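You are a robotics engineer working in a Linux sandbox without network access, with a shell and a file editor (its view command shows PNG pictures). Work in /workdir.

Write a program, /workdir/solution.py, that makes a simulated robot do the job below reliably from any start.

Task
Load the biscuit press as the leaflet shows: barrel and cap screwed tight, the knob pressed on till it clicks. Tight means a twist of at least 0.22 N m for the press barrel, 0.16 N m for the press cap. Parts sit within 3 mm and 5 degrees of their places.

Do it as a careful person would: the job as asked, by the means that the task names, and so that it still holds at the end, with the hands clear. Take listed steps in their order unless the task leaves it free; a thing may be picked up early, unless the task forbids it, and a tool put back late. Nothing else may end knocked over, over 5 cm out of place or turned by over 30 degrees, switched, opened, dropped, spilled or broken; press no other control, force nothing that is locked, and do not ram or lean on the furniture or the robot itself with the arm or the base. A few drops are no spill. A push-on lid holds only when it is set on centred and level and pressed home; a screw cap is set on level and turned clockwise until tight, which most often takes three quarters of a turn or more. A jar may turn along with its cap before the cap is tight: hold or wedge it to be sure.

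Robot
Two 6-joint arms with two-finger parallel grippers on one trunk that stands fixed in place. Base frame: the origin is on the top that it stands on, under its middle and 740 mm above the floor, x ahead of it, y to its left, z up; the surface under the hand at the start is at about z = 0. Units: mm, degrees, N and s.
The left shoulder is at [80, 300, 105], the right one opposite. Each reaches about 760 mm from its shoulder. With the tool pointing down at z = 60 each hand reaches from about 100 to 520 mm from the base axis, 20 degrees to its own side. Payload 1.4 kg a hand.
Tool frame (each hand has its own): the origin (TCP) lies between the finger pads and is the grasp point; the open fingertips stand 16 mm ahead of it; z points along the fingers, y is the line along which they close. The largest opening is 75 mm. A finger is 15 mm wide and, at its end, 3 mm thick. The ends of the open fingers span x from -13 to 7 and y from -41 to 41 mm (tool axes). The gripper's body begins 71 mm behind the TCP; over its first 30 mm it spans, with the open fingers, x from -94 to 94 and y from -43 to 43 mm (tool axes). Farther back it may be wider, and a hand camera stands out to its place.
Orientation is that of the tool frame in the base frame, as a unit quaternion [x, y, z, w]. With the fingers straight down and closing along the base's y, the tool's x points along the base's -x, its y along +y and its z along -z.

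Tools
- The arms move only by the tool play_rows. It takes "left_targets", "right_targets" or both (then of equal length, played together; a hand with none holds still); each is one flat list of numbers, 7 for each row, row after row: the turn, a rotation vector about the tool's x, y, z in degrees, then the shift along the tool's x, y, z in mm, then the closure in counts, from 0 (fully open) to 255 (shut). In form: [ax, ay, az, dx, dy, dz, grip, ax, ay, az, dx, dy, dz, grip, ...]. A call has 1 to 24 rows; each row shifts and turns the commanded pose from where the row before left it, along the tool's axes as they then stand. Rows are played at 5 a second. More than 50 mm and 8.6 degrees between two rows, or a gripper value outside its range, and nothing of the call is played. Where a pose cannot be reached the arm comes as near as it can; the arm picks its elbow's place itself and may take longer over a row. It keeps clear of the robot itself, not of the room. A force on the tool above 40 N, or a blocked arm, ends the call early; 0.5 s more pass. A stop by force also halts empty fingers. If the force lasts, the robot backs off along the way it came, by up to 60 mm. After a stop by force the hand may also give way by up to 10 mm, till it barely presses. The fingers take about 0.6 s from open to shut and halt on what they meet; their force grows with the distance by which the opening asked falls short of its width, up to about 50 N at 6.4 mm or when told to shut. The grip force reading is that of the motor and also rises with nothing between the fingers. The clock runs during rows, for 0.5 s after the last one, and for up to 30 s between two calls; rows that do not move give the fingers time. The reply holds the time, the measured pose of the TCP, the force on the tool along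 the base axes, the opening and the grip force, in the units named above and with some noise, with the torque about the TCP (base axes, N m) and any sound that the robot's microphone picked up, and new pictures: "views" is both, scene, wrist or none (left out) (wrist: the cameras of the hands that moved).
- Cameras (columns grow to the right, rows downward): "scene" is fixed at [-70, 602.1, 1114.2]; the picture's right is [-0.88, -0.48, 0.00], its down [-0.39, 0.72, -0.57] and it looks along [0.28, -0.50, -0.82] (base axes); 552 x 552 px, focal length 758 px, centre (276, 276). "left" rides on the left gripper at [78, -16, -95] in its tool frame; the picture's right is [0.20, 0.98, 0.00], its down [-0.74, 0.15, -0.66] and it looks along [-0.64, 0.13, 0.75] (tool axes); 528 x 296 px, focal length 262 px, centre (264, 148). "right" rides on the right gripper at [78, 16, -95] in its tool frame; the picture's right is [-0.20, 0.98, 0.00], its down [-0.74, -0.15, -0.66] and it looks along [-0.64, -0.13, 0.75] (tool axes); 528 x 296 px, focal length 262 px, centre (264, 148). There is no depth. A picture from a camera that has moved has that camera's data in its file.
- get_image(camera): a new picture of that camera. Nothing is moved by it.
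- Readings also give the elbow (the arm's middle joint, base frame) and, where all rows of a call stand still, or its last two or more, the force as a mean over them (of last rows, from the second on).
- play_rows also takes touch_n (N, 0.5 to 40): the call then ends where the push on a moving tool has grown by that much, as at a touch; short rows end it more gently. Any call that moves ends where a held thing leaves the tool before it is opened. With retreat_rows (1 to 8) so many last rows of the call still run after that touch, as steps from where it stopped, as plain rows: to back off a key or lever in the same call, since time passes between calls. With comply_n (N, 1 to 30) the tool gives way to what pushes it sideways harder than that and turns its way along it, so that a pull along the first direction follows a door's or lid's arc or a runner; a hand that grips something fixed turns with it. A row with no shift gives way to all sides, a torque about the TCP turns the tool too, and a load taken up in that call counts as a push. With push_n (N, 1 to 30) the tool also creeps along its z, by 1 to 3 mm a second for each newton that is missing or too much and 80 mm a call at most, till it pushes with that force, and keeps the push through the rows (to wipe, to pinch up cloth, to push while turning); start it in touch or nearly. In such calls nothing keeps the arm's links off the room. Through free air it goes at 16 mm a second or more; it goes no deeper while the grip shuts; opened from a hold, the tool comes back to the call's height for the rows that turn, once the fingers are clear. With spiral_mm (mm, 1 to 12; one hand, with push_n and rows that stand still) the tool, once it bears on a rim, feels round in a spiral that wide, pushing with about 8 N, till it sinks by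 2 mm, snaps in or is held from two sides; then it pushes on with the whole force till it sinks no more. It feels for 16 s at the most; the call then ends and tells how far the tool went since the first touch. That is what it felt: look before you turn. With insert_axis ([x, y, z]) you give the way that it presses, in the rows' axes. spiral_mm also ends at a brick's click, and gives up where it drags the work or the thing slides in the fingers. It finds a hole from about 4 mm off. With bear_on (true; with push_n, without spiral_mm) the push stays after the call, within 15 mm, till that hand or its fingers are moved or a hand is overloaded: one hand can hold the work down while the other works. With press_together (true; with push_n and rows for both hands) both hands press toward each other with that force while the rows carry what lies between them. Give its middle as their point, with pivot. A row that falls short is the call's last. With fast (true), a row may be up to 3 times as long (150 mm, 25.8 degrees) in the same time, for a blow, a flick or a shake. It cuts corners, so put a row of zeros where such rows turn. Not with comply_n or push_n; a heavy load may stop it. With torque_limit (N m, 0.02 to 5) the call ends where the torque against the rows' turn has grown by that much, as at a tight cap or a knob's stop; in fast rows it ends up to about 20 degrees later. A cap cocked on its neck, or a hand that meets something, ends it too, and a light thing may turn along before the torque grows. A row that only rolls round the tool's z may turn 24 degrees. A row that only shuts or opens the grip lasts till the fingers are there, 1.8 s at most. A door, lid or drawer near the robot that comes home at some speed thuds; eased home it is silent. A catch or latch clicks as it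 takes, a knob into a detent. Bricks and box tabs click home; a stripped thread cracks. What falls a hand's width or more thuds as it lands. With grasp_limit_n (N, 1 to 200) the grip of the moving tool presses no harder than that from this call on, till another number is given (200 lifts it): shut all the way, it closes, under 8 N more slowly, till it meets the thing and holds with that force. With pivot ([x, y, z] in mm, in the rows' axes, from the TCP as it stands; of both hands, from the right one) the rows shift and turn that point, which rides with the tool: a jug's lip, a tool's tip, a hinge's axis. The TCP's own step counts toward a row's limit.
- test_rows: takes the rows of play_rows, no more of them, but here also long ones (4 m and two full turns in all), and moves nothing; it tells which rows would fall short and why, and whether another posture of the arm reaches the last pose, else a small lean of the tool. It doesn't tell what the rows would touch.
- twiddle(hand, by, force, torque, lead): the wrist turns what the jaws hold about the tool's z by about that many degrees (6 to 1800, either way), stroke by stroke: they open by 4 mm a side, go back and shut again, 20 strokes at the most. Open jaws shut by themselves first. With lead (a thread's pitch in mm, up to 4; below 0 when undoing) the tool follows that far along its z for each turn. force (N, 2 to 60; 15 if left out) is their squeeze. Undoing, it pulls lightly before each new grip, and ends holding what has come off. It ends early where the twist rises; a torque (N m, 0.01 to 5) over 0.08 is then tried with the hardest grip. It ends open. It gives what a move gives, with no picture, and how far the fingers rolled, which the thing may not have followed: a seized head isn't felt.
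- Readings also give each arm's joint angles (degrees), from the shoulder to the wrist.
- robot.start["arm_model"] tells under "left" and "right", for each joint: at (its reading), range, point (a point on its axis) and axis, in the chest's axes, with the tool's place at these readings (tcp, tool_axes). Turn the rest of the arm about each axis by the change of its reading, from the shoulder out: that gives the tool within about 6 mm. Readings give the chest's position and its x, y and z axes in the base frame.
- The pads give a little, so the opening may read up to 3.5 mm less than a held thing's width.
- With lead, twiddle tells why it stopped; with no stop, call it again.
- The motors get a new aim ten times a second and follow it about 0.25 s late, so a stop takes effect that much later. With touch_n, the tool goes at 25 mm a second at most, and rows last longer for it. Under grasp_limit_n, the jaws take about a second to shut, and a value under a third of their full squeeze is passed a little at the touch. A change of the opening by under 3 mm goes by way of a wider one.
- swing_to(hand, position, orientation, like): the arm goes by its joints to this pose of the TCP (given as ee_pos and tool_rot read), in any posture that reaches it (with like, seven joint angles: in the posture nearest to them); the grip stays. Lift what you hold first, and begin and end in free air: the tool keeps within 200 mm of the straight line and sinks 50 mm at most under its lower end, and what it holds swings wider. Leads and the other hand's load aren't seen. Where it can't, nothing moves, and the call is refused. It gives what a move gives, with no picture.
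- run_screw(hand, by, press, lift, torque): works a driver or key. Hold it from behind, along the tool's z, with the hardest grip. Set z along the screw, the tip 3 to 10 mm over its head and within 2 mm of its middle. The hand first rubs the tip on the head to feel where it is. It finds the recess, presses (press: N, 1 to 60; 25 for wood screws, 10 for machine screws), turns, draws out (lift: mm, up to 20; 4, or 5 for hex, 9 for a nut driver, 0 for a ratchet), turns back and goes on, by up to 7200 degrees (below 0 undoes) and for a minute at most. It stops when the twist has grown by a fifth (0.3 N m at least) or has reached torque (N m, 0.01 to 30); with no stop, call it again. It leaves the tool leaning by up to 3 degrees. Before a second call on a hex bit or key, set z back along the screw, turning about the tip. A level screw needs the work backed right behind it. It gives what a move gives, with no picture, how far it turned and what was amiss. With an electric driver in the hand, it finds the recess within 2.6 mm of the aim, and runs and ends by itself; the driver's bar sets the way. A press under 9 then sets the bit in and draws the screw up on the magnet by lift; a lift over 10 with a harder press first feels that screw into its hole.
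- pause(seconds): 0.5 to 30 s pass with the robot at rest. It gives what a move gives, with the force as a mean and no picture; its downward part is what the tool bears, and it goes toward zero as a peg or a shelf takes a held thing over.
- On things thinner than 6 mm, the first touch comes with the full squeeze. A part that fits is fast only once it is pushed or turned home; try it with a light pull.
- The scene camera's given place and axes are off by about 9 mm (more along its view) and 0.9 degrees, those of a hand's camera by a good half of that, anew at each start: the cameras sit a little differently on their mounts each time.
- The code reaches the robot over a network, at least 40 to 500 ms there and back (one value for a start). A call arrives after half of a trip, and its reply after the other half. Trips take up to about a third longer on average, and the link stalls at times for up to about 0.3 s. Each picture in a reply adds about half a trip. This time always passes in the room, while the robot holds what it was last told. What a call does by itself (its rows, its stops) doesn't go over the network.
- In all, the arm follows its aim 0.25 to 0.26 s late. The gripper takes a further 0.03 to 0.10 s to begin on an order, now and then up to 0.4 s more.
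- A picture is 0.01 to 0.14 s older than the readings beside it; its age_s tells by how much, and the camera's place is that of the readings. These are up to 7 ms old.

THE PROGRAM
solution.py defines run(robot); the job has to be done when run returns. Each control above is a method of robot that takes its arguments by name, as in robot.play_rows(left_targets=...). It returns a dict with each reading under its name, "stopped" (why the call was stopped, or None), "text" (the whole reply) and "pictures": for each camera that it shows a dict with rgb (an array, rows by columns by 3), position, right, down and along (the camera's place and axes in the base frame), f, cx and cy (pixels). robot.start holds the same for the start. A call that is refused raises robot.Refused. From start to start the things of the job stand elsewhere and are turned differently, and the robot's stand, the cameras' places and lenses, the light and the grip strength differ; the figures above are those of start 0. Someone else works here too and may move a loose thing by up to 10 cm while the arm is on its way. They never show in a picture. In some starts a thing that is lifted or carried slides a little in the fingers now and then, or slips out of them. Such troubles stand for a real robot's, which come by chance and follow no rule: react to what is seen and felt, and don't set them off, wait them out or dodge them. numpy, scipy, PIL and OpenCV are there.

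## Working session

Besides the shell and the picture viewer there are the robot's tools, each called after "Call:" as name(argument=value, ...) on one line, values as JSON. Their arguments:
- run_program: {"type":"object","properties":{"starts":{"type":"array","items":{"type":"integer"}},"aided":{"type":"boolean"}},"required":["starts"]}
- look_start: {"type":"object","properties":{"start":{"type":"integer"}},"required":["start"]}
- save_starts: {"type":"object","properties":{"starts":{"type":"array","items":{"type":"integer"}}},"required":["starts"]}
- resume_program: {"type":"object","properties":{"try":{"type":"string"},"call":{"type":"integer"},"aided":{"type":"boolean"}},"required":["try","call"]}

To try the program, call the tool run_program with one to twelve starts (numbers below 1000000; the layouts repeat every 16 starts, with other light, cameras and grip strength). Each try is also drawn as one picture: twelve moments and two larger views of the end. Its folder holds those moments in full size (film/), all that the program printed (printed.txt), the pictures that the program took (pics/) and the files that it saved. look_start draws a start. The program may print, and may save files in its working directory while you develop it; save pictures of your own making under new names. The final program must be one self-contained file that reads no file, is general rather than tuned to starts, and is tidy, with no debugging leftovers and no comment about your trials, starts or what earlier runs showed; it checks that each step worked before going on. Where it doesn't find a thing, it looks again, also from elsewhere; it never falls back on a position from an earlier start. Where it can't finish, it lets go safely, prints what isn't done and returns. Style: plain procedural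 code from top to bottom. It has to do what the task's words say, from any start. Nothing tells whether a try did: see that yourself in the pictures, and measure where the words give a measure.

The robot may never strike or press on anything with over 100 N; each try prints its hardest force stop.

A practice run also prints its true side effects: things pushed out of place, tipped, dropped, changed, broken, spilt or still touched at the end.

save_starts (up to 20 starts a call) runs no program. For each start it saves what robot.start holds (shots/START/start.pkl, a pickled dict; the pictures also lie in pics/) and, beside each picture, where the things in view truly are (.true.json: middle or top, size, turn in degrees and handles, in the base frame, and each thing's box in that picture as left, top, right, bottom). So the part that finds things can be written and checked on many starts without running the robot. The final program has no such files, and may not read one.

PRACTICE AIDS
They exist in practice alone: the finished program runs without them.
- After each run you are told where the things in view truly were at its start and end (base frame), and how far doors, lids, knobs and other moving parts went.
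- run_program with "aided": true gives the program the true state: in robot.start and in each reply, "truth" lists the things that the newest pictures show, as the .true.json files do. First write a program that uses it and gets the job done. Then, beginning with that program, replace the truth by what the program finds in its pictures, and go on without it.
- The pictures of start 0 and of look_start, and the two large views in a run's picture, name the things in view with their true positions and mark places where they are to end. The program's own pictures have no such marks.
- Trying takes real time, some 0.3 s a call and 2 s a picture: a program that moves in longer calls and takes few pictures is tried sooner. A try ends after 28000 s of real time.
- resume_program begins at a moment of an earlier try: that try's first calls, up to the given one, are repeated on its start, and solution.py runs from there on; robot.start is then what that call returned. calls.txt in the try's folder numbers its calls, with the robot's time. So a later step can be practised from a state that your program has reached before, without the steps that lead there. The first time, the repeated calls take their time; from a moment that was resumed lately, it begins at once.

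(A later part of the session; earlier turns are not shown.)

```bash
cd /workdir; wc -l src/*.py; cat src/00* src/10_arm.py src/20_move.py
```

```text
  175 src/10_arm.py
   95 src/20_move.py
  114 src/25_edges.py
  278 src/30_table.py
  209 src/40_shapes.py
  133 src/50_room.py
  192 src/55_find.py
   40 src/60_survey.py
  137 src/65_plan.py
  127 src/70_look.py
  147 src/75_handle.py
   84 src/80_screw.py
   96 src/90_run.py
 1827 total
"""Load the biscuit press.

The hand cameras are calibrated on the speckle of the table top. The parts are
found by fitting their round shapes to the pictures, stood upright where need
be, and put together in the leaflet's order, each step checked by eye or feel.
"""
from functools import cache
from itertools import product

import cv2
import numpy as np
from scipy.linalg import block_diag
from scipy.spatial.distance import cdist
from scipy.spatial.transform import Rotation

HANDS = ("left", "right")
SIDE = {"left": 1.0, "right": -1.0}
OTHER = {"left": "right", "right": "left"}
UP = np.array([0.0, 0.0, 1.0])
DOWN = np.diag([-1.0, 1.0, -1.0])

S = {}  # all that the program knows: the robot, its calibration, the things


class Trouble(Exception):
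    """A step did not work out."""


# ---------------------------------------------------------------- geometry

def rot(degrees):
    return cv2.Rodrigues(np.radians(np.asarray(degrees, float)))[0]


def rotvec(matrix):
    return Rotation.from_matrix(matrix).as_rotvec(degrees=True)


def norm(v):
    return float(np.linalg.norm(v))


def unit(v):
    return np.asarray(v, float) / max(norm(v), 1e-9)


def angle(a, b):
    return float(np.degrees(np.arccos(np.clip(unit(a) @ unit(b), -1, 1))))


def turn_onto(a, b):
    """The shortest turn that takes direction a to direction b."""
    return rot(unit(np.cross(a, b)) * angle(a, b))


def level(bearing):
    return np.array([np.cos(np.radians(bearing)), np.sin(np.radians(bearing)), 0.0])


def bearing_of(v):
    return float(np.degrees(np.arctan2(v[1], v[0])))


def across(axis):
    """Two directions square to an axis and to each other."""
    a = unit(np.cross(axis, UP if abs(axis[2]) < 0.9 else [1.0, 0.0, 0.0]))
    return a, np.cross(axis, a)


def facing(bearing, lean=0.0, bank=0.0):
    """Fingers down, the camera looking along a bearing; lean raises its gaze."""
    return rot([0, 0, bearing]) @ rot([bank, 0, 0]) @ rot([0, -lean, 0]) @ DOWN


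# -------------------------------------------------------------- kinematics

JOINT_LOW = np.array([-148.0, -88.0, 2.0, -88.0, 2.0, -118.0])
JOINT_HIGH = np.array([173.0, 118.0, 175.0, 88.0, 178.0, 118.0])
JOINT_ZERO = np.array([0.0, 0.0, 90.0, 90.0, 90.0, 0.0])
JOINT_POINTS = np.array([[0, 0, 0], [20, 0, 105], [20, 0, 369], [265, 0, 429],
                         [265, 0, 355], [265, 0, 355]], float)
TCP_AT_ZERO = np.array([221.0, 0.0, 188.7])
WRIST_IN_TOOL = np.array([-44.0, 0.0, -166.3])

# How an arm differs from its readings: joint offsets (6), the camera's shift (3)
# and turn (3) on its mount, the give of the joints under weight (3), and the
# tilt (2) and shift (3) of the arm's foot.
ERROR_MEAN = np.array([0] * 12 + [0.35, 0, 0.9, 0, -0.8, 0, 0, -2.0])
ERROR_SPREAD = np.array([2, 0.7, 0.8, 3, 2, 3, 5, 3, 5, 0.5, 0.5, 0.5,
                         0.15, 0.25, 0.2, 0.1, 0.7, 0.5, 0.5, 2.0])
PLAY_SPREAD = np.array([0.1, 0.06, 0.06, 0.12, 0.12, 0.12])


def foot(hand):
    return np.array([60.0, 300.0 * SIDE[hand], 0.0])


def forward(hand, q):
    """The tool's pose at these joint angles (one set or many), and each joint's place and axis."""
    s, turns = SIDE[hand], np.radians(q - JOINT_ZERO)[..., None, None]
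    axes = np.array([[0, 0, -s], [0, 1, 0], [0, 1, 0], [0, 1, 0], [s, 0, 0], [0, 0, s]], float)
    R, t, joints = np.eye(3) + 0 * turns[..., 0, :, :], foot(hand), []
    for k, (point, axis) in enumerate(zip(JOINT_POINTS, axes)):
        (x, y, z), turn, place = axis, turns[..., k, :, :], R @ point + t
        skew = np.array([[0, -z, y], [z, 0, -x], [-y, x, 0]])
        joints.append((place, R @ axis))
        R = R @ (np.eye(3) + np.sin(turn) * skew + (1 - np.cos(turn)) * (skew @ skew))
        t = place - R @ point
    return R @ TCP_AT_ZERO + t, R @ DOWN, joints


def inverse(hand, p, R):
    """The joint angles for one tool pose or many; nan where it is out of reach."""
    x, y, z = np.moveaxis(p + R @ WRIST_IN_TOOL - foot(hand) - JOINT_POINTS[1, 2] * UP, -1, 0)
    yaw = np.arctan2(y, x)
    ahead = np.cos(yaw)[..., None] * R[..., 0, :] + np.sin(yaw)[..., None] * R[..., 1, :]
    aside = np.cos(yaw)[..., None] * R[..., 1, :] - np.sin(yaw)[..., None] * R[..., 0, :]
    pitch, side = np.arctan2(-ahead[..., 2], -R[..., 2, 2]), np.arcsin(np.clip(aside[..., 2], -1, 1))
    roll = np.arctan2(-aside[..., 0], aside[..., 1])
    out, high = np.hypot(x, y) - 20 + 74 * np.sin(pitch), z + 74 * np.cos(pitch)
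    upper, fore = 264.0, np.hypot(245, 60)
    cosine = (out ** 2 + high ** 2 - upper ** 2 - fore ** 2) / (2 * upper * fore)
    bend = np.arccos(np.where(np.abs(cosine) < 0.97, cosine, np.nan))
    shoulder = np.arctan2(out, high) - np.arctan2(fore * np.sin(bend), upper + fore * cosine)
    elbow, s = bend - np.arctan2(245, 60), SIDE[hand]
    return JOINT_ZERO + np.degrees(np.stack([-s * yaw, shoulder, elbow, pitch - shoulder - elbow, s * side, s * roll], -1))


def joint_errors(hand, q, error):
    p, R, joints = forward(hand, q)
    weight = p + R @ [-40, 0, -110]
    levers = [(weight - at)[..., 0] * axis[..., 1] - (weight - at)[..., 1] * axis[..., 0] for at, axis in joints]
    load = np.stack(levers, -1) / 300
    give = np.r_[0, error[12:15], 0.2, 0] * load + np.array([0, 0, 0, 0.1, 0.12, 0.05]) * np.tanh(load / 0.02)
    return error[:6] + give


def true_pose(hand, p, R, q, error, play):
    """Where the tool truly is when it reads (p, R) at joint angles q."""
    p0, R0, _ = forward(hand, q)
    p1, R1, _ = forward(hand, q + joint_errors(hand, q, error) + play)
    tilt = rot([error[15], error[16], 0])
    p1 = p1 + R1 @ R0.T @ (p - p0)
    return foot(hand) + tilt @ (p1 - foot(hand)) + error[17:20], tilt @ R1 @ R0.T @ R


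def joints_for(hand, p, R):
    """The joint readings at which the tool truly has a pose (or many)."""
    error = S["error"][hand]
    tilt = rot([error[15], error[16], 0])
    q = inverse(hand, foot(hand) + (p - error[17:20] - foot(hand)) @ tilt, tilt.T @ R)
    return q - joint_errors(hand, q - error[:6], error) - S["play"][hand]


def joint_room(q):
    """Degrees to the nearest end of a joint's range."""
    return np.nan_to_num(np.minimum(q - JOINT_LOW, JOINT_HIGH - q).min(-1), nan=-99.0)


def read_joints(hand):
    return np.delete(np.array(S["read"][hand + "_joint angles"], float), 2)


def read_pose(hand):
    read = S["read"]
    return np.array(read[hand + "_ee_pos"], float), Rotation.from_quat(read[hand + "_tool_rot"]).as_matrix()


def tool(hand):
    """The tool's true pose now."""
    return true_pose(hand, *read_pose(hand), read_joints(hand), S["error"][hand], S["play"][hand])


def opening(hand):
    return float(S["read"][hand + "_width"])


# ------------------------------------------------------------------ motion

SOFTNESS = np.degrees(1 / np.array([80.0, 80, 80, 10, 10, 10]))  # of the joints, in degrees for a N m


def call(name, **arguments):
    reply = getattr(S["robot"], name)(**arguments)
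    S["read"].update({k: v for k, v in reply.items() if k != "pictures"})
    return reply


def counts(width):
    return float(np.clip(255 * (1 - width / 75), 0, 255))


def rows_through(hand, poses, step):
    """Rows that lead the arm's aim through these poses (as read), in even steps."""
    rows, (p0, R0) = [], S["aim"][hand]
    for p1, R1 in poses:
        turn = rotvec(R0.T @ R1)
        n = int(max(1, np.ceil(norm(turn) / 8.4), np.ceil(norm(p1 - p0) / step)))
        for i in range(n):
            shift = (R0 @ rot(turn * i / n)).T @ (p1 - p0) / n
            rows.append([*(turn / n), *shift, S["grip"][hand]])
        p0, R0 = p1, R1
    S["aim"][hand] = (p0, R0)
    return rows


def still(hand, n=1):
    return [[0.0] * 6 + [S["grip"][hand]]] * n


def play(rows, **options):
    """Play rows for one hand or both; the reply of the last call."""
    n = max(len(r) for r in rows.values())
    rows = {hand: r + still(hand, n - len(r)) for hand, r in rows.items()}
    for i in range(0, n, 24):
        targets = {hand + "_targets": [float(x) for row in r[i:i + 24] for x in row] for hand, r in rows.items()}
        reply = call("play_rows", **targets, **options)
        if reply["stopped"]:
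            S["aim"].update({hand: read_pose(hand) for hand in rows})
            break
    for hand in rows:
        check_hold(hand, reply)
    return reply


def check_hold(hand, reply):
    part = S["held"][hand]
    if part and opening(hand) < GRIPS[part["name"]][0] - 6:
        S["held"][hand], S["things"][part["name"]] = None, resting(part["name"], tool(hand)[0])
        raise Trouble("the %s slipped out of the fingers" % part["name"])


def levers(hand, q):
    """The joints' torques for each N and N m that the tool bears on something with."""
    p, _, joints = forward(hand, q)
    return np.array([np.r_[np.cross(axis, p - at) / 1000, axis] for at, axis in joints])


def aim_for(hand, p, R, push=0.0):
    """The aim that brings the tool to a true pose and has it push straight down there."""
    q = joints_for(hand, p, R)
    if joint_room(q) < -3:
        raise Trouble("a pose is out of the %s arm's reach" % hand)
    return forward(hand, q + S["lag"][hand] - push * SOFTNESS * levers(hand, q)[:, 2])[:2]


def bearing_load(hand):
    """The force and torque with which the tool bears on things, by how far the joints trail their aim."""
    q = inverse(hand, *read_pose(hand))
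    return np.linalg.solve(levers(hand, q), (inverse(hand, *S["aim"][hand]) - q - S["lag"][hand]) / SOFTNESS)


def move(hand, p, R, step=20.0, push=0.0, **options):
    """Move the tool in a straight line to a true pose."""
    return play({hand: rows_through(hand, [aim_for(hand, p, R, push)], step)}, **options)


def settle(hand, p, R, within=0.6, tries=8):
    """Take out what the soft joints leave short of a pose in free air; height counts less."""
    for _ in range(tries):
        p0, R0 = tool(hand)
        if norm((p - p0) * [1, 1, 0.4]) < within and norm(rotvec(R0.T @ R)) < 1:
            return
        S["lag"][hand] = np.clip(S["lag"][hand] + 0.8 * (joints_for(hand, p, R) - joints_for(hand, p0, R0)), -4, 4)
        move(hand, p, R)


def set_jaws(hand, width, **options):
    S["grip"][hand] = counts(width)
    return play({hand: still(hand)}, **options)cat: 'src/00*': No such file or directory
```

```bash
cd /workdir; cat src/25_edges.py src/30_table.py src/40_shapes.py
```

```text
# ---------------------------------------------------------------- pictures

FINGER_PIECES = np.array([[(7, 0, 16), (-7, 0, 16), (7, 2.5, 16), (-7, 2.5, 16),
                           (7, 0, -11), (-31, 0, -11), (7, 6.5, -11), (-31, 6.5, -11)],
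                          [(7, 0, -11), (-31, 0, -11), (7, 6.5, -11), (-31, 6.5, -11),
                           (7, 0, -55), (-92, 0, -55), (7, 24, -53), (-92, 24, -55)],
                          [(7, 0, -53), (-92, 0, -53), (7, 24, -53), (-92, 24, -53),
                           (7, 0, -70), (-92, 0, -70), (7, 24, -70), (-92, 24, -70)]], float)
FINGER_RAIL = np.array([(x, y, z) for x in (7, -94) for y in (-60, 60) for z in (-61, -85)], float)


def project(view, points):
    local = (points - view["c"]) @ view["R"]
    depth = np.maximum(local[..., 2:], 1.0)
    return local[..., :2] / depth * view["K"][0, 0] + view["K"][:2, 2]


def rays(view, pixels):
    """Directions through pixels, in the camera's axes."""
    flat = (np.asarray(pixels, float) - view["K"][:2, 2]) / view["K"][0, 0]
    return np.concatenate([flat, np.ones_like(flat[..., :1])], -1)


def paint_hull(mask, view, points):
    pixels = np.clip(project(view, points), -3000, 3000)
    cv2.fillConvexPoly(mask, cv2.convexHull(np.round(pixels).astype(np.int32)), 1)


def finger_pieces(p, R, width):
    pieces = [(piece + [0, width / 2, 0]) * [1, s, 1] for piece in FINGER_PIECES for s in (1, -1)]
    return [p + piece @ R.T for piece in pieces + [FINGER_RAIL]]


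def finger_mask(view):
    """Pixels that a hand's own fingers hide from its camera, or the near finger of the other hand."""
    if "fingers" not in view:
        mask = np.zeros(view["rgb"].shape[:2], np.uint8)
        for piece in finger_pieces(view["p"], view["tool"], view["opening"]):
            paint_hull(mask, view, piece)
        p, R, width = view["other"]
        near = np.sign((view["c"] - p) @ R[:, 1])
        for piece in finger_pieces(p, R, width):
            if near * (piece.mean(0) - p) @ R[:, 1] > -1 and ((piece - view["c"]) @ view["R"][:, 2]).min() > 30:
                paint_hull(mask, view, piece)
        view["fingers"] = cv2.dilate(mask, np.ones((7, 7), np.uint8)) > 0
    return view["fingers"]


def in_sight(view, pixels, margin=3):
    hidden = finger_mask(view)
    h, w = hidden.shape
    column, row = np.round(np.clip(pixels, 0, [w - 1, h - 1])).astype(int).reshape(-1, 2).T
    inside = (column >= margin) & (column < w - margin) & (row >= margin) & (row < h - margin)
    return (inside & ~hidden[row, column]).reshape(pixels.shape[:-1])


def sample(image, pixels):
    grid = np.asarray(pixels, np.float32)
    rows = grid.reshape(len(grid), -1, 2)
    values = cv2.remap(image, rows, None, cv2.INTER_LINEAR, borderMode=cv2.BORDER_REPLICATE)
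    return values.reshape(grid.shape[:-1] + image.shape[2:])


def shades(view):
    """Lightness and two colour differences, on which edges are measured."""
    if "shades" not in view:
        rgb = 60 * np.log(cv2.GaussianBlur(view["rgb"].astype(np.float32), (0, 0), 0.7) + 40)
        view["shades"] = rgb @ np.array([[1 / 3, 1.5, 0.6], [1 / 3, -1.5, 0.6], [1 / 3, 0, -1.2]], np.float32)
    return view["shades"]


def edge_normals(view, points, directions):
    """Where edge points show, the picture's normals there, and the pixels
    that each moves along its normal for a millimetre along x, y and z."""
    pixels = project(view, points)
    along = project(view, points + 0.1 * directions) - pixels
    normals = along[:, ::-1] * [-1, 1] / np.maximum(np.linalg.norm(along, axis=1, keepdims=True), 1e-9)
    slopes = [((project(view, points + 0.1 * e) - pixels) * normals).sum(1) / 0.1 for e in np.eye(3)]
    return pixels, normals, np.array(slopes).T


def find_edges(view, pixels, normals, width):
    """For each point, how far along its normal the likeliest edge lies, and how clear it is."""
    t = np.arange(-np.ceil(4 * width) - 3, np.ceil(4 * width) + 4) / 2
    line = pixels[:, None] + t[:, None] * normals[:, None]
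    along = normals[:, None, ::-1] * [1, -1]
    values = sum(sample(shades(view), line + k * along) for k in (-1.5, 0, 1.5)) / 3
    slope = np.linalg.norm(values[:, 2:] - values[:, :-2], axis=2)
    before, here, after, t = slope[:, :-2], slope[:, 1:-1], slope[:, 2:], t[2:-2]
    clear = here ** 2 / (here ** 2 + 16.0) * ((here >= before) & (here > after))
    best = np.argmax(clear * np.exp(-0.5 * (t / width) ** 2), axis=1)
    pick = np.arange(len(best)), best
    shift = 0.25 * (before[pick] - after[pick]) / np.minimum(before[pick] - 2 * here[pick] + after[pick], -1e-6)
    return t[best] + np.clip(shift, -0.25, 0.25), clear[pick]


def edge_field(view):
    """Each pixel's edge strength and doubled edge direction, for quick searches."""
    if "field" not in view:
        soft = cv2.GaussianBlur(shades(view), (0, 0), 0.9)
        gx, gy = (cv2.Sobel(soft, cv2.CV_32F, k, 1 - k) / 8 for k in (1, 0))
        field = np.dstack([(gx * gx - gy * gy).sum(2), (2 * gx * gy).sum(2)])
        field /= (gx * gx + gy * gy).sum(2)[:, :, None] + 9
        view["field"] = cv2.GaussianBlur(field, (0, 0), 1.0)
    return view["field"]


def edge_agreement(view, pixels, normals):
    """From 1, where an edge runs square to the normal, to -1, where one runs along it."""
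    field = sample(edge_field(view), pixels)
    nx, ny = normals[..., 0], normals[..., 1]
    return field[..., 0] * (nx * nx - ny * ny) + field[..., 1] * 2 * nx * ny


# ------------------------------------------- locating the cameras on the table

MAP_ORIGIN = np.array([-40.0, -640.0])
MAP_SHAPE = (720, 1280)  # a cell a millimetre; rows along x, columns along y
PATCH = 14


def picture_pose(picture):
    axes = np.array([picture["right"], picture["down"], picture["along"]], float).T
    return np.array(picture["position"], float), Rotation.from_matrix(axes).as_matrix()


def mount(hand, error):
    """The camera's true place and axes in the tool's frame."""
    c, R = S["mount"][hand]
    return c + error[6:9], rot(error[9:12]) @ R


def new_view(hand, picture):
    c, R = picture_pose(picture)
    mount_c, mount_R = S["mount"][hand]
    tool_R = R @ mount_R.T
    view = {"hand": hand, "rgb": np.asarray(picture["rgb"])[:, :, :3], "q": read_joints(hand),
            "read": (c - tool_R @ mount_c, tool_R), "opening": opening(hand), "play": np.zeros(6),
            "other": (*tool(OTHER[hand]), opening(OTHER[hand])),
            "K": np.array([[picture["f"], 0, picture["cx"] - 0.5],
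                           [0, picture["f"], picture["cy"] - 0.5], [0, 0, 1]])}
    place_view(view)
    return view


def camera_pose(view, error, play):
    p, R = true_pose(view["hand"], *view["read"], view["q"], error, play)
    mount_c, mount_R = mount(view["hand"], error)
    return p + R @ mount_c, R @ mount_R, p, R


def place_view(view):
    view["c"], view["R"], view["p"], view["tool"] = camera_pose(view, S["error"][view["hand"]], view["play"])
    view.pop("fingers", None)


def pose_slopes(view):
    """How the camera shifts and turns with each of the arm's errors and plays."""
    x = np.r_[S["error"][view["hand"]], view["play"]]
    slopes = []
    for nudge in np.eye(len(x)) * 0.01:
        c, R, _, _ = camera_pose(view, (x + nudge)[:-6], (x + nudge)[-6:])
        D = R @ view["R"].T
        slopes.append(np.r_[c - view["c"], D[2, 1], D[0, 2], D[1, 0]] / 0.01)
    return np.array(slopes).T


def table_warp(view, corner, cell=1.0, z=0.0):
    """The homography from map cells (column, row) at height z to pixels."""
    c = view["c"]
    return view["K"] @ view["R"].T @ np.array([[0, cell, corner[0] - c[0]], [cell, 0, corner[1] - c[1]],
                                               [0, 0, z - c[2]]])


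def calibrate_mount(hand, views):
    """What the outline of the shut fingers tells of the camera's place on its mount."""
    corners = np.array([(-18, -40), (-6.5, -11), (-2, 15.5), (2, 15.5), (6.5, -11), (18, -40)], float)
    points, directions = [], []
    for a, b, n in zip(corners, corners[1:], (12, 14, 8, 14, 12)):
        points += [np.r_[6.5, a + (b - a) * k] for k in np.linspace(0.15, 0.85, n)]
        directions += [np.r_[0, unit(b - a)]] * n
    points, directions = np.array(points), np.array(directions)
    view = {"rgb": np.mean([v["rgb"] for v in views], 0), "K": views[0]["K"]}
    error, prior = S["error"][hand], np.diag(ERROR_SPREAD ** -2.0)
    view["c"], view["R"] = mount(hand, error)
    normals = edge_normals(view, points, directions)[1]
    shifts = np.mgrid[-12:12.1:0.5, -12:12.1:0.5].reshape(2, -1).T @ view["R"].T[:2]
    error[6:9] += shifts[np.argmax(edge_agreement(view, project(view, points - shifts[:, None]), normals).mean(1))]
    for width in (3, 2, 1.5):
        view["c"], view["R"] = mount(hand, error)
        pixels, normals, slopes = edge_normals(view, points, directions)
        miss, clear = find_edges(view, pixels, normals, width)
        J = np.zeros((len(points), len(error)))
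        J[:, 6:9], J[:, 9:12] = -slopes, -np.radians(np.cross(points - view["c"], slopes))
        weighted = J.T * (0.5 * clear / (1 + (2 * miss / width) ** 2))
        H = prior + weighted @ J
        S["prior"][hand] = np.linalg.solve(H, prior @ ERROR_MEAN + weighted @ (miss + J @ error)), H
        error += np.linalg.solve(H, weighted @ miss)


def speckle_mask(view):
    """Pixels that show the grey, speckled table top."""
    rgb = view["rgb"].astype(np.float32)
    grey = np.log(rgb.mean(2) + 8)
    soft = cv2.GaussianBlur(rgb, (0, 0), 1.5)
    colour = (soft.max(2) - soft.min(2)) / (soft.max(2) + 15)
    fine = cv2.GaussianBlur(grey, (0, 0), 0.9) - cv2.GaussianBlur(grey, (0, 0), 2.5)
    grain = cv2.medianBlur(np.clip(np.abs(fine) * 2000, 0, 255).astype(np.uint8), 9)
    mask = (colour < 0.28) & (soft.mean(2) < 165) & (grain > 14) & ~finger_mask(view)
    return grey, cv2.morphologyEx(mask.astype(np.uint8), cv2.MORPH_OPEN, np.ones((11, 11), np.uint8))


def flatten(view):
    """The table's speckle as seen from straight above, and how well it was seen."""
    if "speckle" not in view:
        view["speckle"] = speckle_mask(view)
    grey, mask = view["speckle"]
    c, flags = view["c"], cv2.WARP_INVERSE_MAP
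    H = table_warp(view, MAP_ORIGIN)
    x = (MAP_ORIGIN[0] + np.arange(MAP_SHAPE[0], dtype=np.float32) - np.float32(c[0]))[:, None]
    y = (MAP_ORIGIN[1] + np.arange(MAP_SHAPE[1], dtype=np.float32) - np.float32(c[1]))[None]
    ahead = x * view["R"][0, 2] + y * view["R"][1, 2] > c[2] * view["R"][2, 2]
    coarse = (x * x + y * y + np.float32(c[2] ** 2)) / np.float32(c[2] * view["K"][0, 0])
    seen = cv2.warpPerspective(mask, H, MAP_SHAPE[::-1], flags=flags | cv2.INTER_NEAREST) * (ahead & (coarse < 3.6))
    texture, weight = np.zeros(MAP_SHAPE, np.float32), np.zeros(MAP_SHAPE, np.float32)
    left, top, w, h = cv2.boundingRect(seen.astype(np.uint8))
    if min(w, h) > 2 * PATCH:
        box = np.s_[top:top + h, left:left + w]
        m = seen[box].astype(np.float32)
        g = cv2.warpPerspective(grey, H @ [[1, 0, left], [0, 1, top], [0, 0, 1.0]], (w, h),
                                flags=flags | cv2.INTER_LINEAR, borderMode=cv2.BORDER_REPLICATE)
        band = (masked_blur(g, m, 1.0) - masked_blur(g, m, 4.0)) * m
        texture[box] = np.clip(band / (np.sqrt(masked_blur(band * band, m, 8.0)) + 1e-3), -2.5, 2.5)
        weight[box] = m / (0.5 + coarse[box] ** 2)
    return texture, weight


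def masked_blur(image, mask, sigma):
    return cv2.GaussianBlur(image * mask, (0, 0), sigma) / (cv2.GaussianBlur(mask, (0, 0), sigma) + 1e-3)


def peak_offset(a, b, c):
    return 0.5 * (a - c) / min(a - 2 * b + c, -1e-6)


def match_speckle(first, second, reach):
    """Places (x, y) of the same patches of speckle in two flattened pictures."""
    both = cv2.blur(((first[1] > 0) & (second[1] > 0)).astype(np.float32), (2 * PATCH + 1,) * 2) > 0.85
    edge, step = PATCH + reach, int(np.clip(np.sqrt(both.sum() / 120), 10, 30))
    pairs = []
    for i, j in np.argwhere(both[edge:-edge:step, edge:-edge:step]) * step + edge:
        patch = first[0][i - PATCH:i + PATCH + 1, j - PATCH:j + PATCH + 1]
        fit = cv2.matchTemplate(second[0][i - edge:i + edge + 1, j - edge:j + edge + 1], patch, cv2.TM_CCORR_NORMED)
        _, best, _, (u, v) = cv2.minMaxLoc(fit)
        if best > 0.45 and 0 < u < 2 * reach and 0 < v < 2 * reach:
            pairs.append((i, j, i + v - reach + peak_offset(*fit[v - 1:v + 2, u]),
                          j + u - reach + peak_offset(*fit[v, u - 1:u + 2])))
    if len(pairs) < 8:
        return None
    pairs = np.array(pairs, float)
    _, agree = cv2.findHomography(pairs[:, :2], pairs[:, 2:], cv2.RANSAC, 1.5)
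    if agree is None or agree.sum() < 8:
        return None
    pairs = pairs[agree.ravel() > 0]
    return pairs[:, :2] + MAP_ORIGIN, pairs[:, 2:] + MAP_ORIGIN


def table_rays(view, places):
    return (np.c_[places, np.zeros(len(places))] - view["c"]) @ view["R"]


def table_hits(view, directions):
    """Where rays meet the table, and how that moves with the camera's pose."""
    d = directions @ view["R"].T
    d = d * (-view["c"][2] / d[:, 2:])
    shift = np.concatenate([np.tile(np.eye(2), (len(d), 1, 1)), -d[:, :2, None] / d[:, 2:, None]], 2)
    turn = shift @ np.stack([np.cross(e, d) for e in np.eye(3)], 2)
    return view["c"][:2] + d[:, :2], np.concatenate([shift, turn], 2)


def adjust_arms(views, matches):
    """Fit both arms' errors so that all views agree on the table's speckle."""
    n = len(ERROR_MEAN)
    prior = block_diag(*[S["prior"][hand][1] for hand in HANDS], np.diag(np.tile(PLAY_SPREAD, len(views)) ** -2.0))
    mean = np.concatenate([S["prior"][hand][0] for hand in HANDS] + [np.zeros(6 * len(views))])
    columns = [np.r_[HANDS.index(v["hand"]) * n + np.arange(n), 2 * n + 6 * k + np.arange(6)]
               for k, v in enumerate(views)]
    for width in (8.0, 3.0, 1.0, 0.4, 0.3):
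        x = np.concatenate([S["error"][hand] for hand in HANDS] + [v["play"] for v in views])
        H, g = prior.copy(), prior @ (x - mean)
        slopes = [pose_slopes(v) for v in views]
        for a, b, rays_a, rays_b in matches:
            (hit_a, Ja), (hit_b, Jb) = table_hits(views[a], rays_a), table_hits(views[b], rays_b)
            miss = hit_a - hit_b
            J = np.concatenate([Ja, -Jb], 2)
            J[:, :, [2, 8]] -= miss[:, :, None] / (views[a]["c"][2] + views[b]["c"][2])
            weight = 1 / (width ** 2 + (miss ** 2).sum(1))
            chain = np.zeros((12, len(x)))
            chain[:6, columns[a]], chain[6:, columns[b]] = slopes[a], slopes[b]
            H += chain.T @ np.einsum("n,nai,naj->ij", weight, J, J) @ chain
            g += chain.T @ np.einsum("n,nai,na->i", weight, J, miss)
        x = x - np.linalg.solve(H, g)
        for k, hand in enumerate(HANDS):
            S["error"][hand] = x[k * n:(k + 1) * n]
        for view, column in zip(views, columns):
            view["play"] = x[column[-6:]]
            place_view(view)
    doubt = np.linalg.inv(H)
    S["doubt"] = {hand: doubt[k * n:(k + 1) * n, k * n:(k + 1) * n] for k, hand in enumerate(HANDS)}


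def calibrate(views):
    """Calibrate the arms on overlapping views, and map the table's speckle."""
    for reach, partners in ((45, 3), (20, 5), (4, 8)):
        for hand in HANDS:
            calibrate_mount(hand, [v for v in views if v["hand"] == hand and v["opening"] < 2])
        for view in views:
            place_view(view)
        flat = [flatten(v) for v in views]
        seen = np.array([(w[::4, ::4] > 0).ravel() for _, w in flat], np.float32)
        shared = seen @ seen.T * 16 * (1 - np.eye(len(views)))
        pairs = {tuple(sorted((a, int(b)))) for a in range(len(views))
                 for b in np.argsort(-shared[a])[:partners] if shared[a, b] > 5000}
        matches = []
        for a, b in sorted(pairs):
            found = match_speckle(flat[a], flat[b], reach)
            if found:
                matches.append((a, b, table_rays(views[a], found[0]), table_rays(views[b], found[1])))
        adjust_arms(views, matches)
    S["map"] = [np.zeros(MAP_SHAPE, np.float32), np.zeros(MAP_SHAPE, np.float32)]
    for view in views:
        add_to_map(view)
    return sum(views[a]["hand"] != views[b]["hand"] for a, b, _, _ in matches)


def add_to_map(view):
    texture, weight = flatten(view)
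    total = S["map"][1] + weight
    S["map"] = [(S["map"][0] * S["map"][1] + texture * weight) / np.maximum(total, 1e-6), total]


def locate_view(view):
    """Correct a view's pose, and with it the arm's calibration, on the mapped speckle."""
    hand, n = view["hand"], len(ERROR_MEAN)
    flat = flatten(view)
    found = match_speckle(flat, S["map"], 6) or match_speckle(flat, S["map"], 20)
    view["located"] = 0 if found is None else len(found[0])
    if found is None:
        view["play"] = S["play"][hand].copy()
        place_view(view)
        return
    directions = table_rays(view, found[0])
    before = np.r_[S["error"][hand], np.zeros(6)]
    prior = np.diag(np.r_[np.zeros(n), (1.5 * PLAY_SPREAD) ** -2])
    prior[:n, :n] = np.linalg.inv(S["doubt"][hand])
    slopes = pose_slopes(view)
    for width in (2.0, 0.6, 0.4):
        x = np.r_[S["error"][hand], view["play"]]
        hit, J = table_hits(view, directions)
        miss, J = hit - found[1], J @ slopes
        weight = 1 / (width ** 2 + (miss ** 2).sum(1))
        H = prior + np.einsum("n,nai,naj->ij", weight, J, J)
        x = x - np.linalg.solve(H, prior @ (x - before) + np.einsum("n,nai,na->i", weight, J, miss))
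        S["error"][hand], view["play"] = x[:n], x[n:]
        place_view(view)
    S["doubt"][hand] = np.linalg.inv(H)[:n, :n]
    S["play"][hand] = view["play"].copy()
    if view["located"] > 25:
        add_to_map(view)


def look(hand):
    """A new picture from a hand's camera, with the camera's true pose."""
    view = new_view(hand, S["robot"].get_image(camera=hand)["pictures"][hand])
    if "map" in S:
        locate_view(view)
    view["held"] = [placed(part, *tool(holder)) for holder, part in S["held"].items() if part]
    return view


def begin(robot):
    S.clear()
    S.update(robot=robot, read=dict(robot.start), things={}, press={}, mount={}, aim={}, prior={}, grey={},
             held=dict.fromkeys(HANDS), grip=dict.fromkeys(HANDS, 0.0),
             play={hand: np.zeros(6) for hand in HANDS}, lag={hand: np.zeros(6) for hand in HANDS},
             error={hand: ERROR_MEAN.copy() for hand in HANDS})
    for hand in HANDS:
        c, R = picture_pose(robot.start["pictures"][hand])
        p, tool_R = S["aim"][hand] = read_pose(hand)
        S["mount"][hand] = (tool_R.T @ (c - p), tool_R.T @ R)


# ------------------------------------------------------ the things' shapes

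# Each part is round. Its section is a polygon of (radius, height) corners.
ROLL = [(0, 0), (19, 0), (21, 2), (21, 28), (19, 30), (0, 30)]
SECTIONS = {
    "ring": [(41, 0), (41, 2), (30, 12.5), (30, 30), (27, 30), (27, 16), (19, 16), (19, 13), (37, 0)],
    "disc": [(0, 0), (25, 0), (25, 2), (0, 2)],
    "barrel": [(26, 0), (26, 12), (26, 98), (26, 110), (23.5, 110), (23.5, 0)],
    "plain roll": ROLL,
    "cocoa roll": ROLL,
    "plunger": [(0, 0), (22, 0), (22, 12), (6, 12), (6, 103), (4, 105), (0, 105)],
    "cap": [(27, 0), (30, 0), (30, 18.5), (28.5, 20), (10, 20), (10, 24), (6.5, 24), (6.5, 16), (27, 16)],
    "knob": [(7.5, 0), (11, 0), (11, 8), (19, 12.5), (19, 22), (14.5, 26.5), (0, 26.5), (0, 14), (6, 14), (6, 1.5)],
}
RED_LINE = (76.5, 79.5)  # the heights of its edges on the barrel
BOARDS = ("first board", "second board")
SLABS = {BOARDS[0]: (220.0, 130.0, 18.0), BOARDS[1]: (220.0, 130.0, 18.0), "leaflet": (300.0, 420.0, 60.0)}
HEIGHT = {name: float(max(z for _, z in section)) for name, section in SECTIONS.items()}
HEIGHT.update({name: size[2] for name, size in SLABS.items()})
RADIUS = {name: float(max(r for r, _ in section)) for name, section in SECTIONS.items()}
# What a part takes up, as cylinders of (radius, from height, to height).
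BULK = {name: [(RADIUS[name], 0, HEIGHT[name])] for name in SECTIONS}
BULK.update(ring=[(41, 0, 3), (38, 3, 6), (34, 6, 10), (30, 10, 30)], plunger=[(22, 0, 12), (6, 12, 105)],
            cap=[(30, 0, 20), (10, 20, 24)], knob=[(11, 0, 9), (19, 9, 26)])


def new_thing(name, at, R=np.eye(3)):
    """A thing by the middle of its foot and its axes, of which z leads to its top."""
    return {"name": name, "at": np.array(at, float), "R": R}


def axis_of(thing):
    return thing["R"][:, 2]


def on_axis(thing, height):
    return thing["at"] + height * axis_of(thing)


def middle(thing):
    return on_axis(thing, HEIGHT[thing["name"]] / 2)


def shifted(thing, by):
    return dict(thing, at=thing["at"] + by)


def placed(part, p, R):
    """A part given in a frame, with that frame at this pose."""
    return dict(part, at=p + R @ part["at"], R=R @ part["R"])


def in_frame(part, p, R):
    return placed(part, -R.T @ p, R.T)


def members(thing):
    """A thing and, for the ring, all that is built on it."""
    riders = S["press"].values() if thing["name"] == "ring" else ()
    return [thing] + [placed(part, thing["at"], thing["R"]) for part in riders]


def circle(radius, height, n):
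    turn = (np.arange(n) + 0.5) * 2 * np.pi / n
    return np.c_[radius * np.cos(turn), radius * np.sin(turn), np.full(n, float(height))]


def corner_points(thing, n=16):
    name = thing["name"]
    if name in SLABS:
        points = np.array([(x, y, z) for z in (1, 0) for x, y in ((.5, .5), (-.5, .5), (-.5, -.5), (.5, -.5))])
        return thing["at"] + (points * SLABS[name]) @ thing["R"].T
    return thing["at"] + np.concatenate([circle(r, z, n) for r, z in SECTIONS[name] if r > 0]) @ thing["R"].T


def cylinder_distance(local, radius, low, high):
    out = np.hypot(local[..., 0], local[..., 1]) - radius
    over = np.abs(local[..., 2] - (low + high) / 2) - (high - low) / 2
    return np.hypot(np.maximum(out, 0), np.maximum(over, 0)) + np.minimum(np.maximum(out, over), 0)


def thing_distance(thing, points):
    local = (points - thing["at"]) @ thing["R"]
    if thing["name"] in SLABS:
        size = np.array(SLABS[thing["name"]])
        out = np.abs(local - size[2] / 2 * UP) - size / 2
        return np.linalg.norm(np.maximum(out, 0), axis=-1) + np.minimum(out.max(-1), 0)
    return np.min([cylinder_distance(local, *c) for c in BULK[thing["name"]]], 0)


@cache
def solid(name):
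    """A part's section as a grid of quarter millimetres, a little thinned."""
    grid = np.zeros((480, 200), np.uint8)
    cv2.fillPoly(grid, [np.round(4 * np.array(SECTIONS[name]) + [0, 4]).astype(np.int32)], 1)
    return cv2.erode(grid, np.ones((3, 3), np.uint8)) > 0


def hidden_by(thing, points, eye):
    """Which of these points a thing hides from the eye."""
    way = (eye - points) / np.linalg.norm(eye - points, axis=1, keepdims=True)
    if thing["name"] in SLABS:
        return thing_distance(thing, points[:, None] + way[:, None] * np.arange(5, 150, 6)[:, None]).min(1) < 0
    if thing["name"] == "barrel":
        return np.zeros(len(points), bool)
    points, way = (points - thing["at"]) @ thing["R"], way @ thing["R"]
    nearest = np.maximum(((HEIGHT[thing["name"]] / 2 * UP - points) * way).sum(1) - 56, 1)
    local = points[:, None] + way[:, None] * (nearest[:, None] + np.arange(0, 100, 1.8))[:, :, None]
    column = np.minimum(4 * np.hypot(local[..., 0], local[..., 1]) + 0.5, 199).astype(int)
    return solid(thing["name"])[np.clip(4 * local[..., 2] + 4.5, 0, 479).astype(int), column].any(1)


def straight_edge(start, run, spacing):
    n = int(norm(run) / spacing) + 1
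    return start + (np.arange(n)[:, None] + 0.5) / n * run, np.tile(unit(run), (n, 1))


def outline(thing, eye, spacing=4.0):
    """Points on a thing's edges as seen from a place, and the edges' directions."""
    name = thing["name"]
    if name in SLABS:
        top = corner_points(thing)[:4]
        edges = [straight_edge(a, b - a, 2 * spacing) for a, b in zip(top, np.roll(top, 1, 0))]
        return tuple(np.concatenate(e) for e in zip(*edges))
    section, eye, edges = SECTIONS[name], (eye - thing["at"]) @ thing["R"], []
    for (r0, z0), (r1, z1) in zip(section, section[1:] + section[:1]):
        if r0 > 0:
            rim = circle(r0, z0, int(6.3 * r0 / spacing) + 3)
            edges.append((rim, rim[:, [1, 0, 2]] * [-1 / r0, 1 / r0, 0]))
        if abs(z1 - z0) > 3 and r0 > 0:
            cosine = (r0 - (r1 - r0) * (z0 - eye[2]) / (z1 - z0)) / (np.hypot(eye[0], eye[1]) + 1e-6)
            for side in (1, -1) if abs(cosine) < 1 else ():
                out = level(bearing_of(eye) + side * np.degrees(np.arccos(cosine)))
                edges.append(straight_edge(r0 * out + z0 * UP, (r1 - r0) * out + (z1 - z0) * UP, spacing))
    for height in RED_LINE if name == "barrel" else ():
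        rim = circle(RADIUS[name], height, int(200 / spacing))
        rim = rim[rim[:, :2] @ eye[:2] > RADIUS[name] ** 2]
        edges.append((rim, rim[:, [1, 0, 2]] * [-1 / RADIUS[name], 1 / RADIUS[name], 0]))
    points, directions = (np.concatenate(e) for e in zip(*edges))
    return thing["at"] + points @ thing["R"].T, directions @ thing["R"].T


def in_the_way(thing, view, others):
    """Those of the others that come near the line from the camera to a thing."""
    line = middle(thing) + np.linspace(0, 1, 30)[:, None] * (view["c"] - middle(thing))
    size = max(HEIGHT[thing["name"]] / 2, RADIUS.get(thing["name"], 150)) + 60 * (len(members(thing)) > 2)
    return [other for other in others + view.get("held", [])
            if other["name"] != thing["name"] and thing_distance(other, line).min() < size]


def seen_edges(thing, view, others, spacing):
    """The points of a thing's outline that neither it nor the others hide, and their directions."""
    edges = [outline(part, view["c"], spacing) for part in members(thing)
             if part is thing or part["name"] in ("barrel", "cap")]
    points, directions = (np.concatenate(e) for e in zip(*edges))
    shown = (points - view["c"]) @ view["R"][:, 2] > 20
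    for other in others + members(thing) * (thing["name"] not in SLABS):
        shown[shown] = ~hidden_by(other, points[shown], view["c"])
    return points[shown], directions[shown]


def fit_thing(thing, views, others, spread, axes=np.eye(3), widths=(4, 3, 2, 2, 1.5, 1.2)):
    """Fit a thing's outline to the views' edges, but for what the others hide.

    spread tells how far its middle may shift along the given axes and turn about
    them. The result tells in "fit" how well its outline is borne out.
    """
    start, moved, fitted = middle(thing), np.zeros(6), dict(thing)
    frame = block_diag(axes, axes)
    prior = frame @ np.diag(np.asarray(spread, float) ** -2) @ frame.T
    hiding = [in_the_way(thing, view, others) for view in views]
    for width in widths:
        H, g = prior.copy(), -prior @ moved
        for view, hiders in zip(views, hiding):
            points, directions = seen_edges(fitted, view, hiders, 4.0)
            pixels, normals, slopes = edge_normals(view, points, directions)
            shown = in_sight(view, pixels)
            if shown.sum() < 8:
                continue
            miss, clear = find_edges(view, pixels[shown], normals[shown], width)
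            J = np.c_[slopes[shown], np.radians(np.cross(points[shown] - middle(fitted), slopes[shown]))]
            near = clear / (1 + (2 * miss / width) ** 2)
            H += (J.T * near) @ J / width ** 2
            g += J.T @ (near * miss) / width ** 2
        moved += np.linalg.solve(H, g)
        R = rot(moved[3:]) @ thing["R"]
        fitted.update(R=R, at=start + moved[:3] - HEIGHT[thing["name"]] / 2 * R[:, 2])
    return search_thing(fitted, views, others, np.zeros((1, 3)), 4.0)


def search_thing(thing, views, others, shifts, spacing=8.0):
    """The thing shifted, by one of the given shifts, to where its outline agrees best with the views."""
    total, count = np.zeros(len(shifts)), np.zeros(len(shifts))
    for view in views:
        points, directions = seen_edges(thing, view, in_the_way(thing, view, others), spacing)
        if len(points):
            pixels = project(view, points + shifts[:, None])
            shown = in_sight(view, pixels)
            total += (edge_agreement(view, pixels, edge_normals(view, points, directions)[1]) * shown).sum(1)
            count += shown.sum(1)
    agreement = total / (count + 160 / spacing)
    return dict(shifted(thing, shifts[np.argmax(agreement)]), fit=float(agreement.max()))


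def level_shifts(reach, step):
    x, y = np.mgrid[-reach:reach + 0.1:step, -reach:reach + 0.1:step].reshape(2, -1)
    return np.c_[x, y, 0 * x][np.hypot(x, y) <= reach + 0.1]
```

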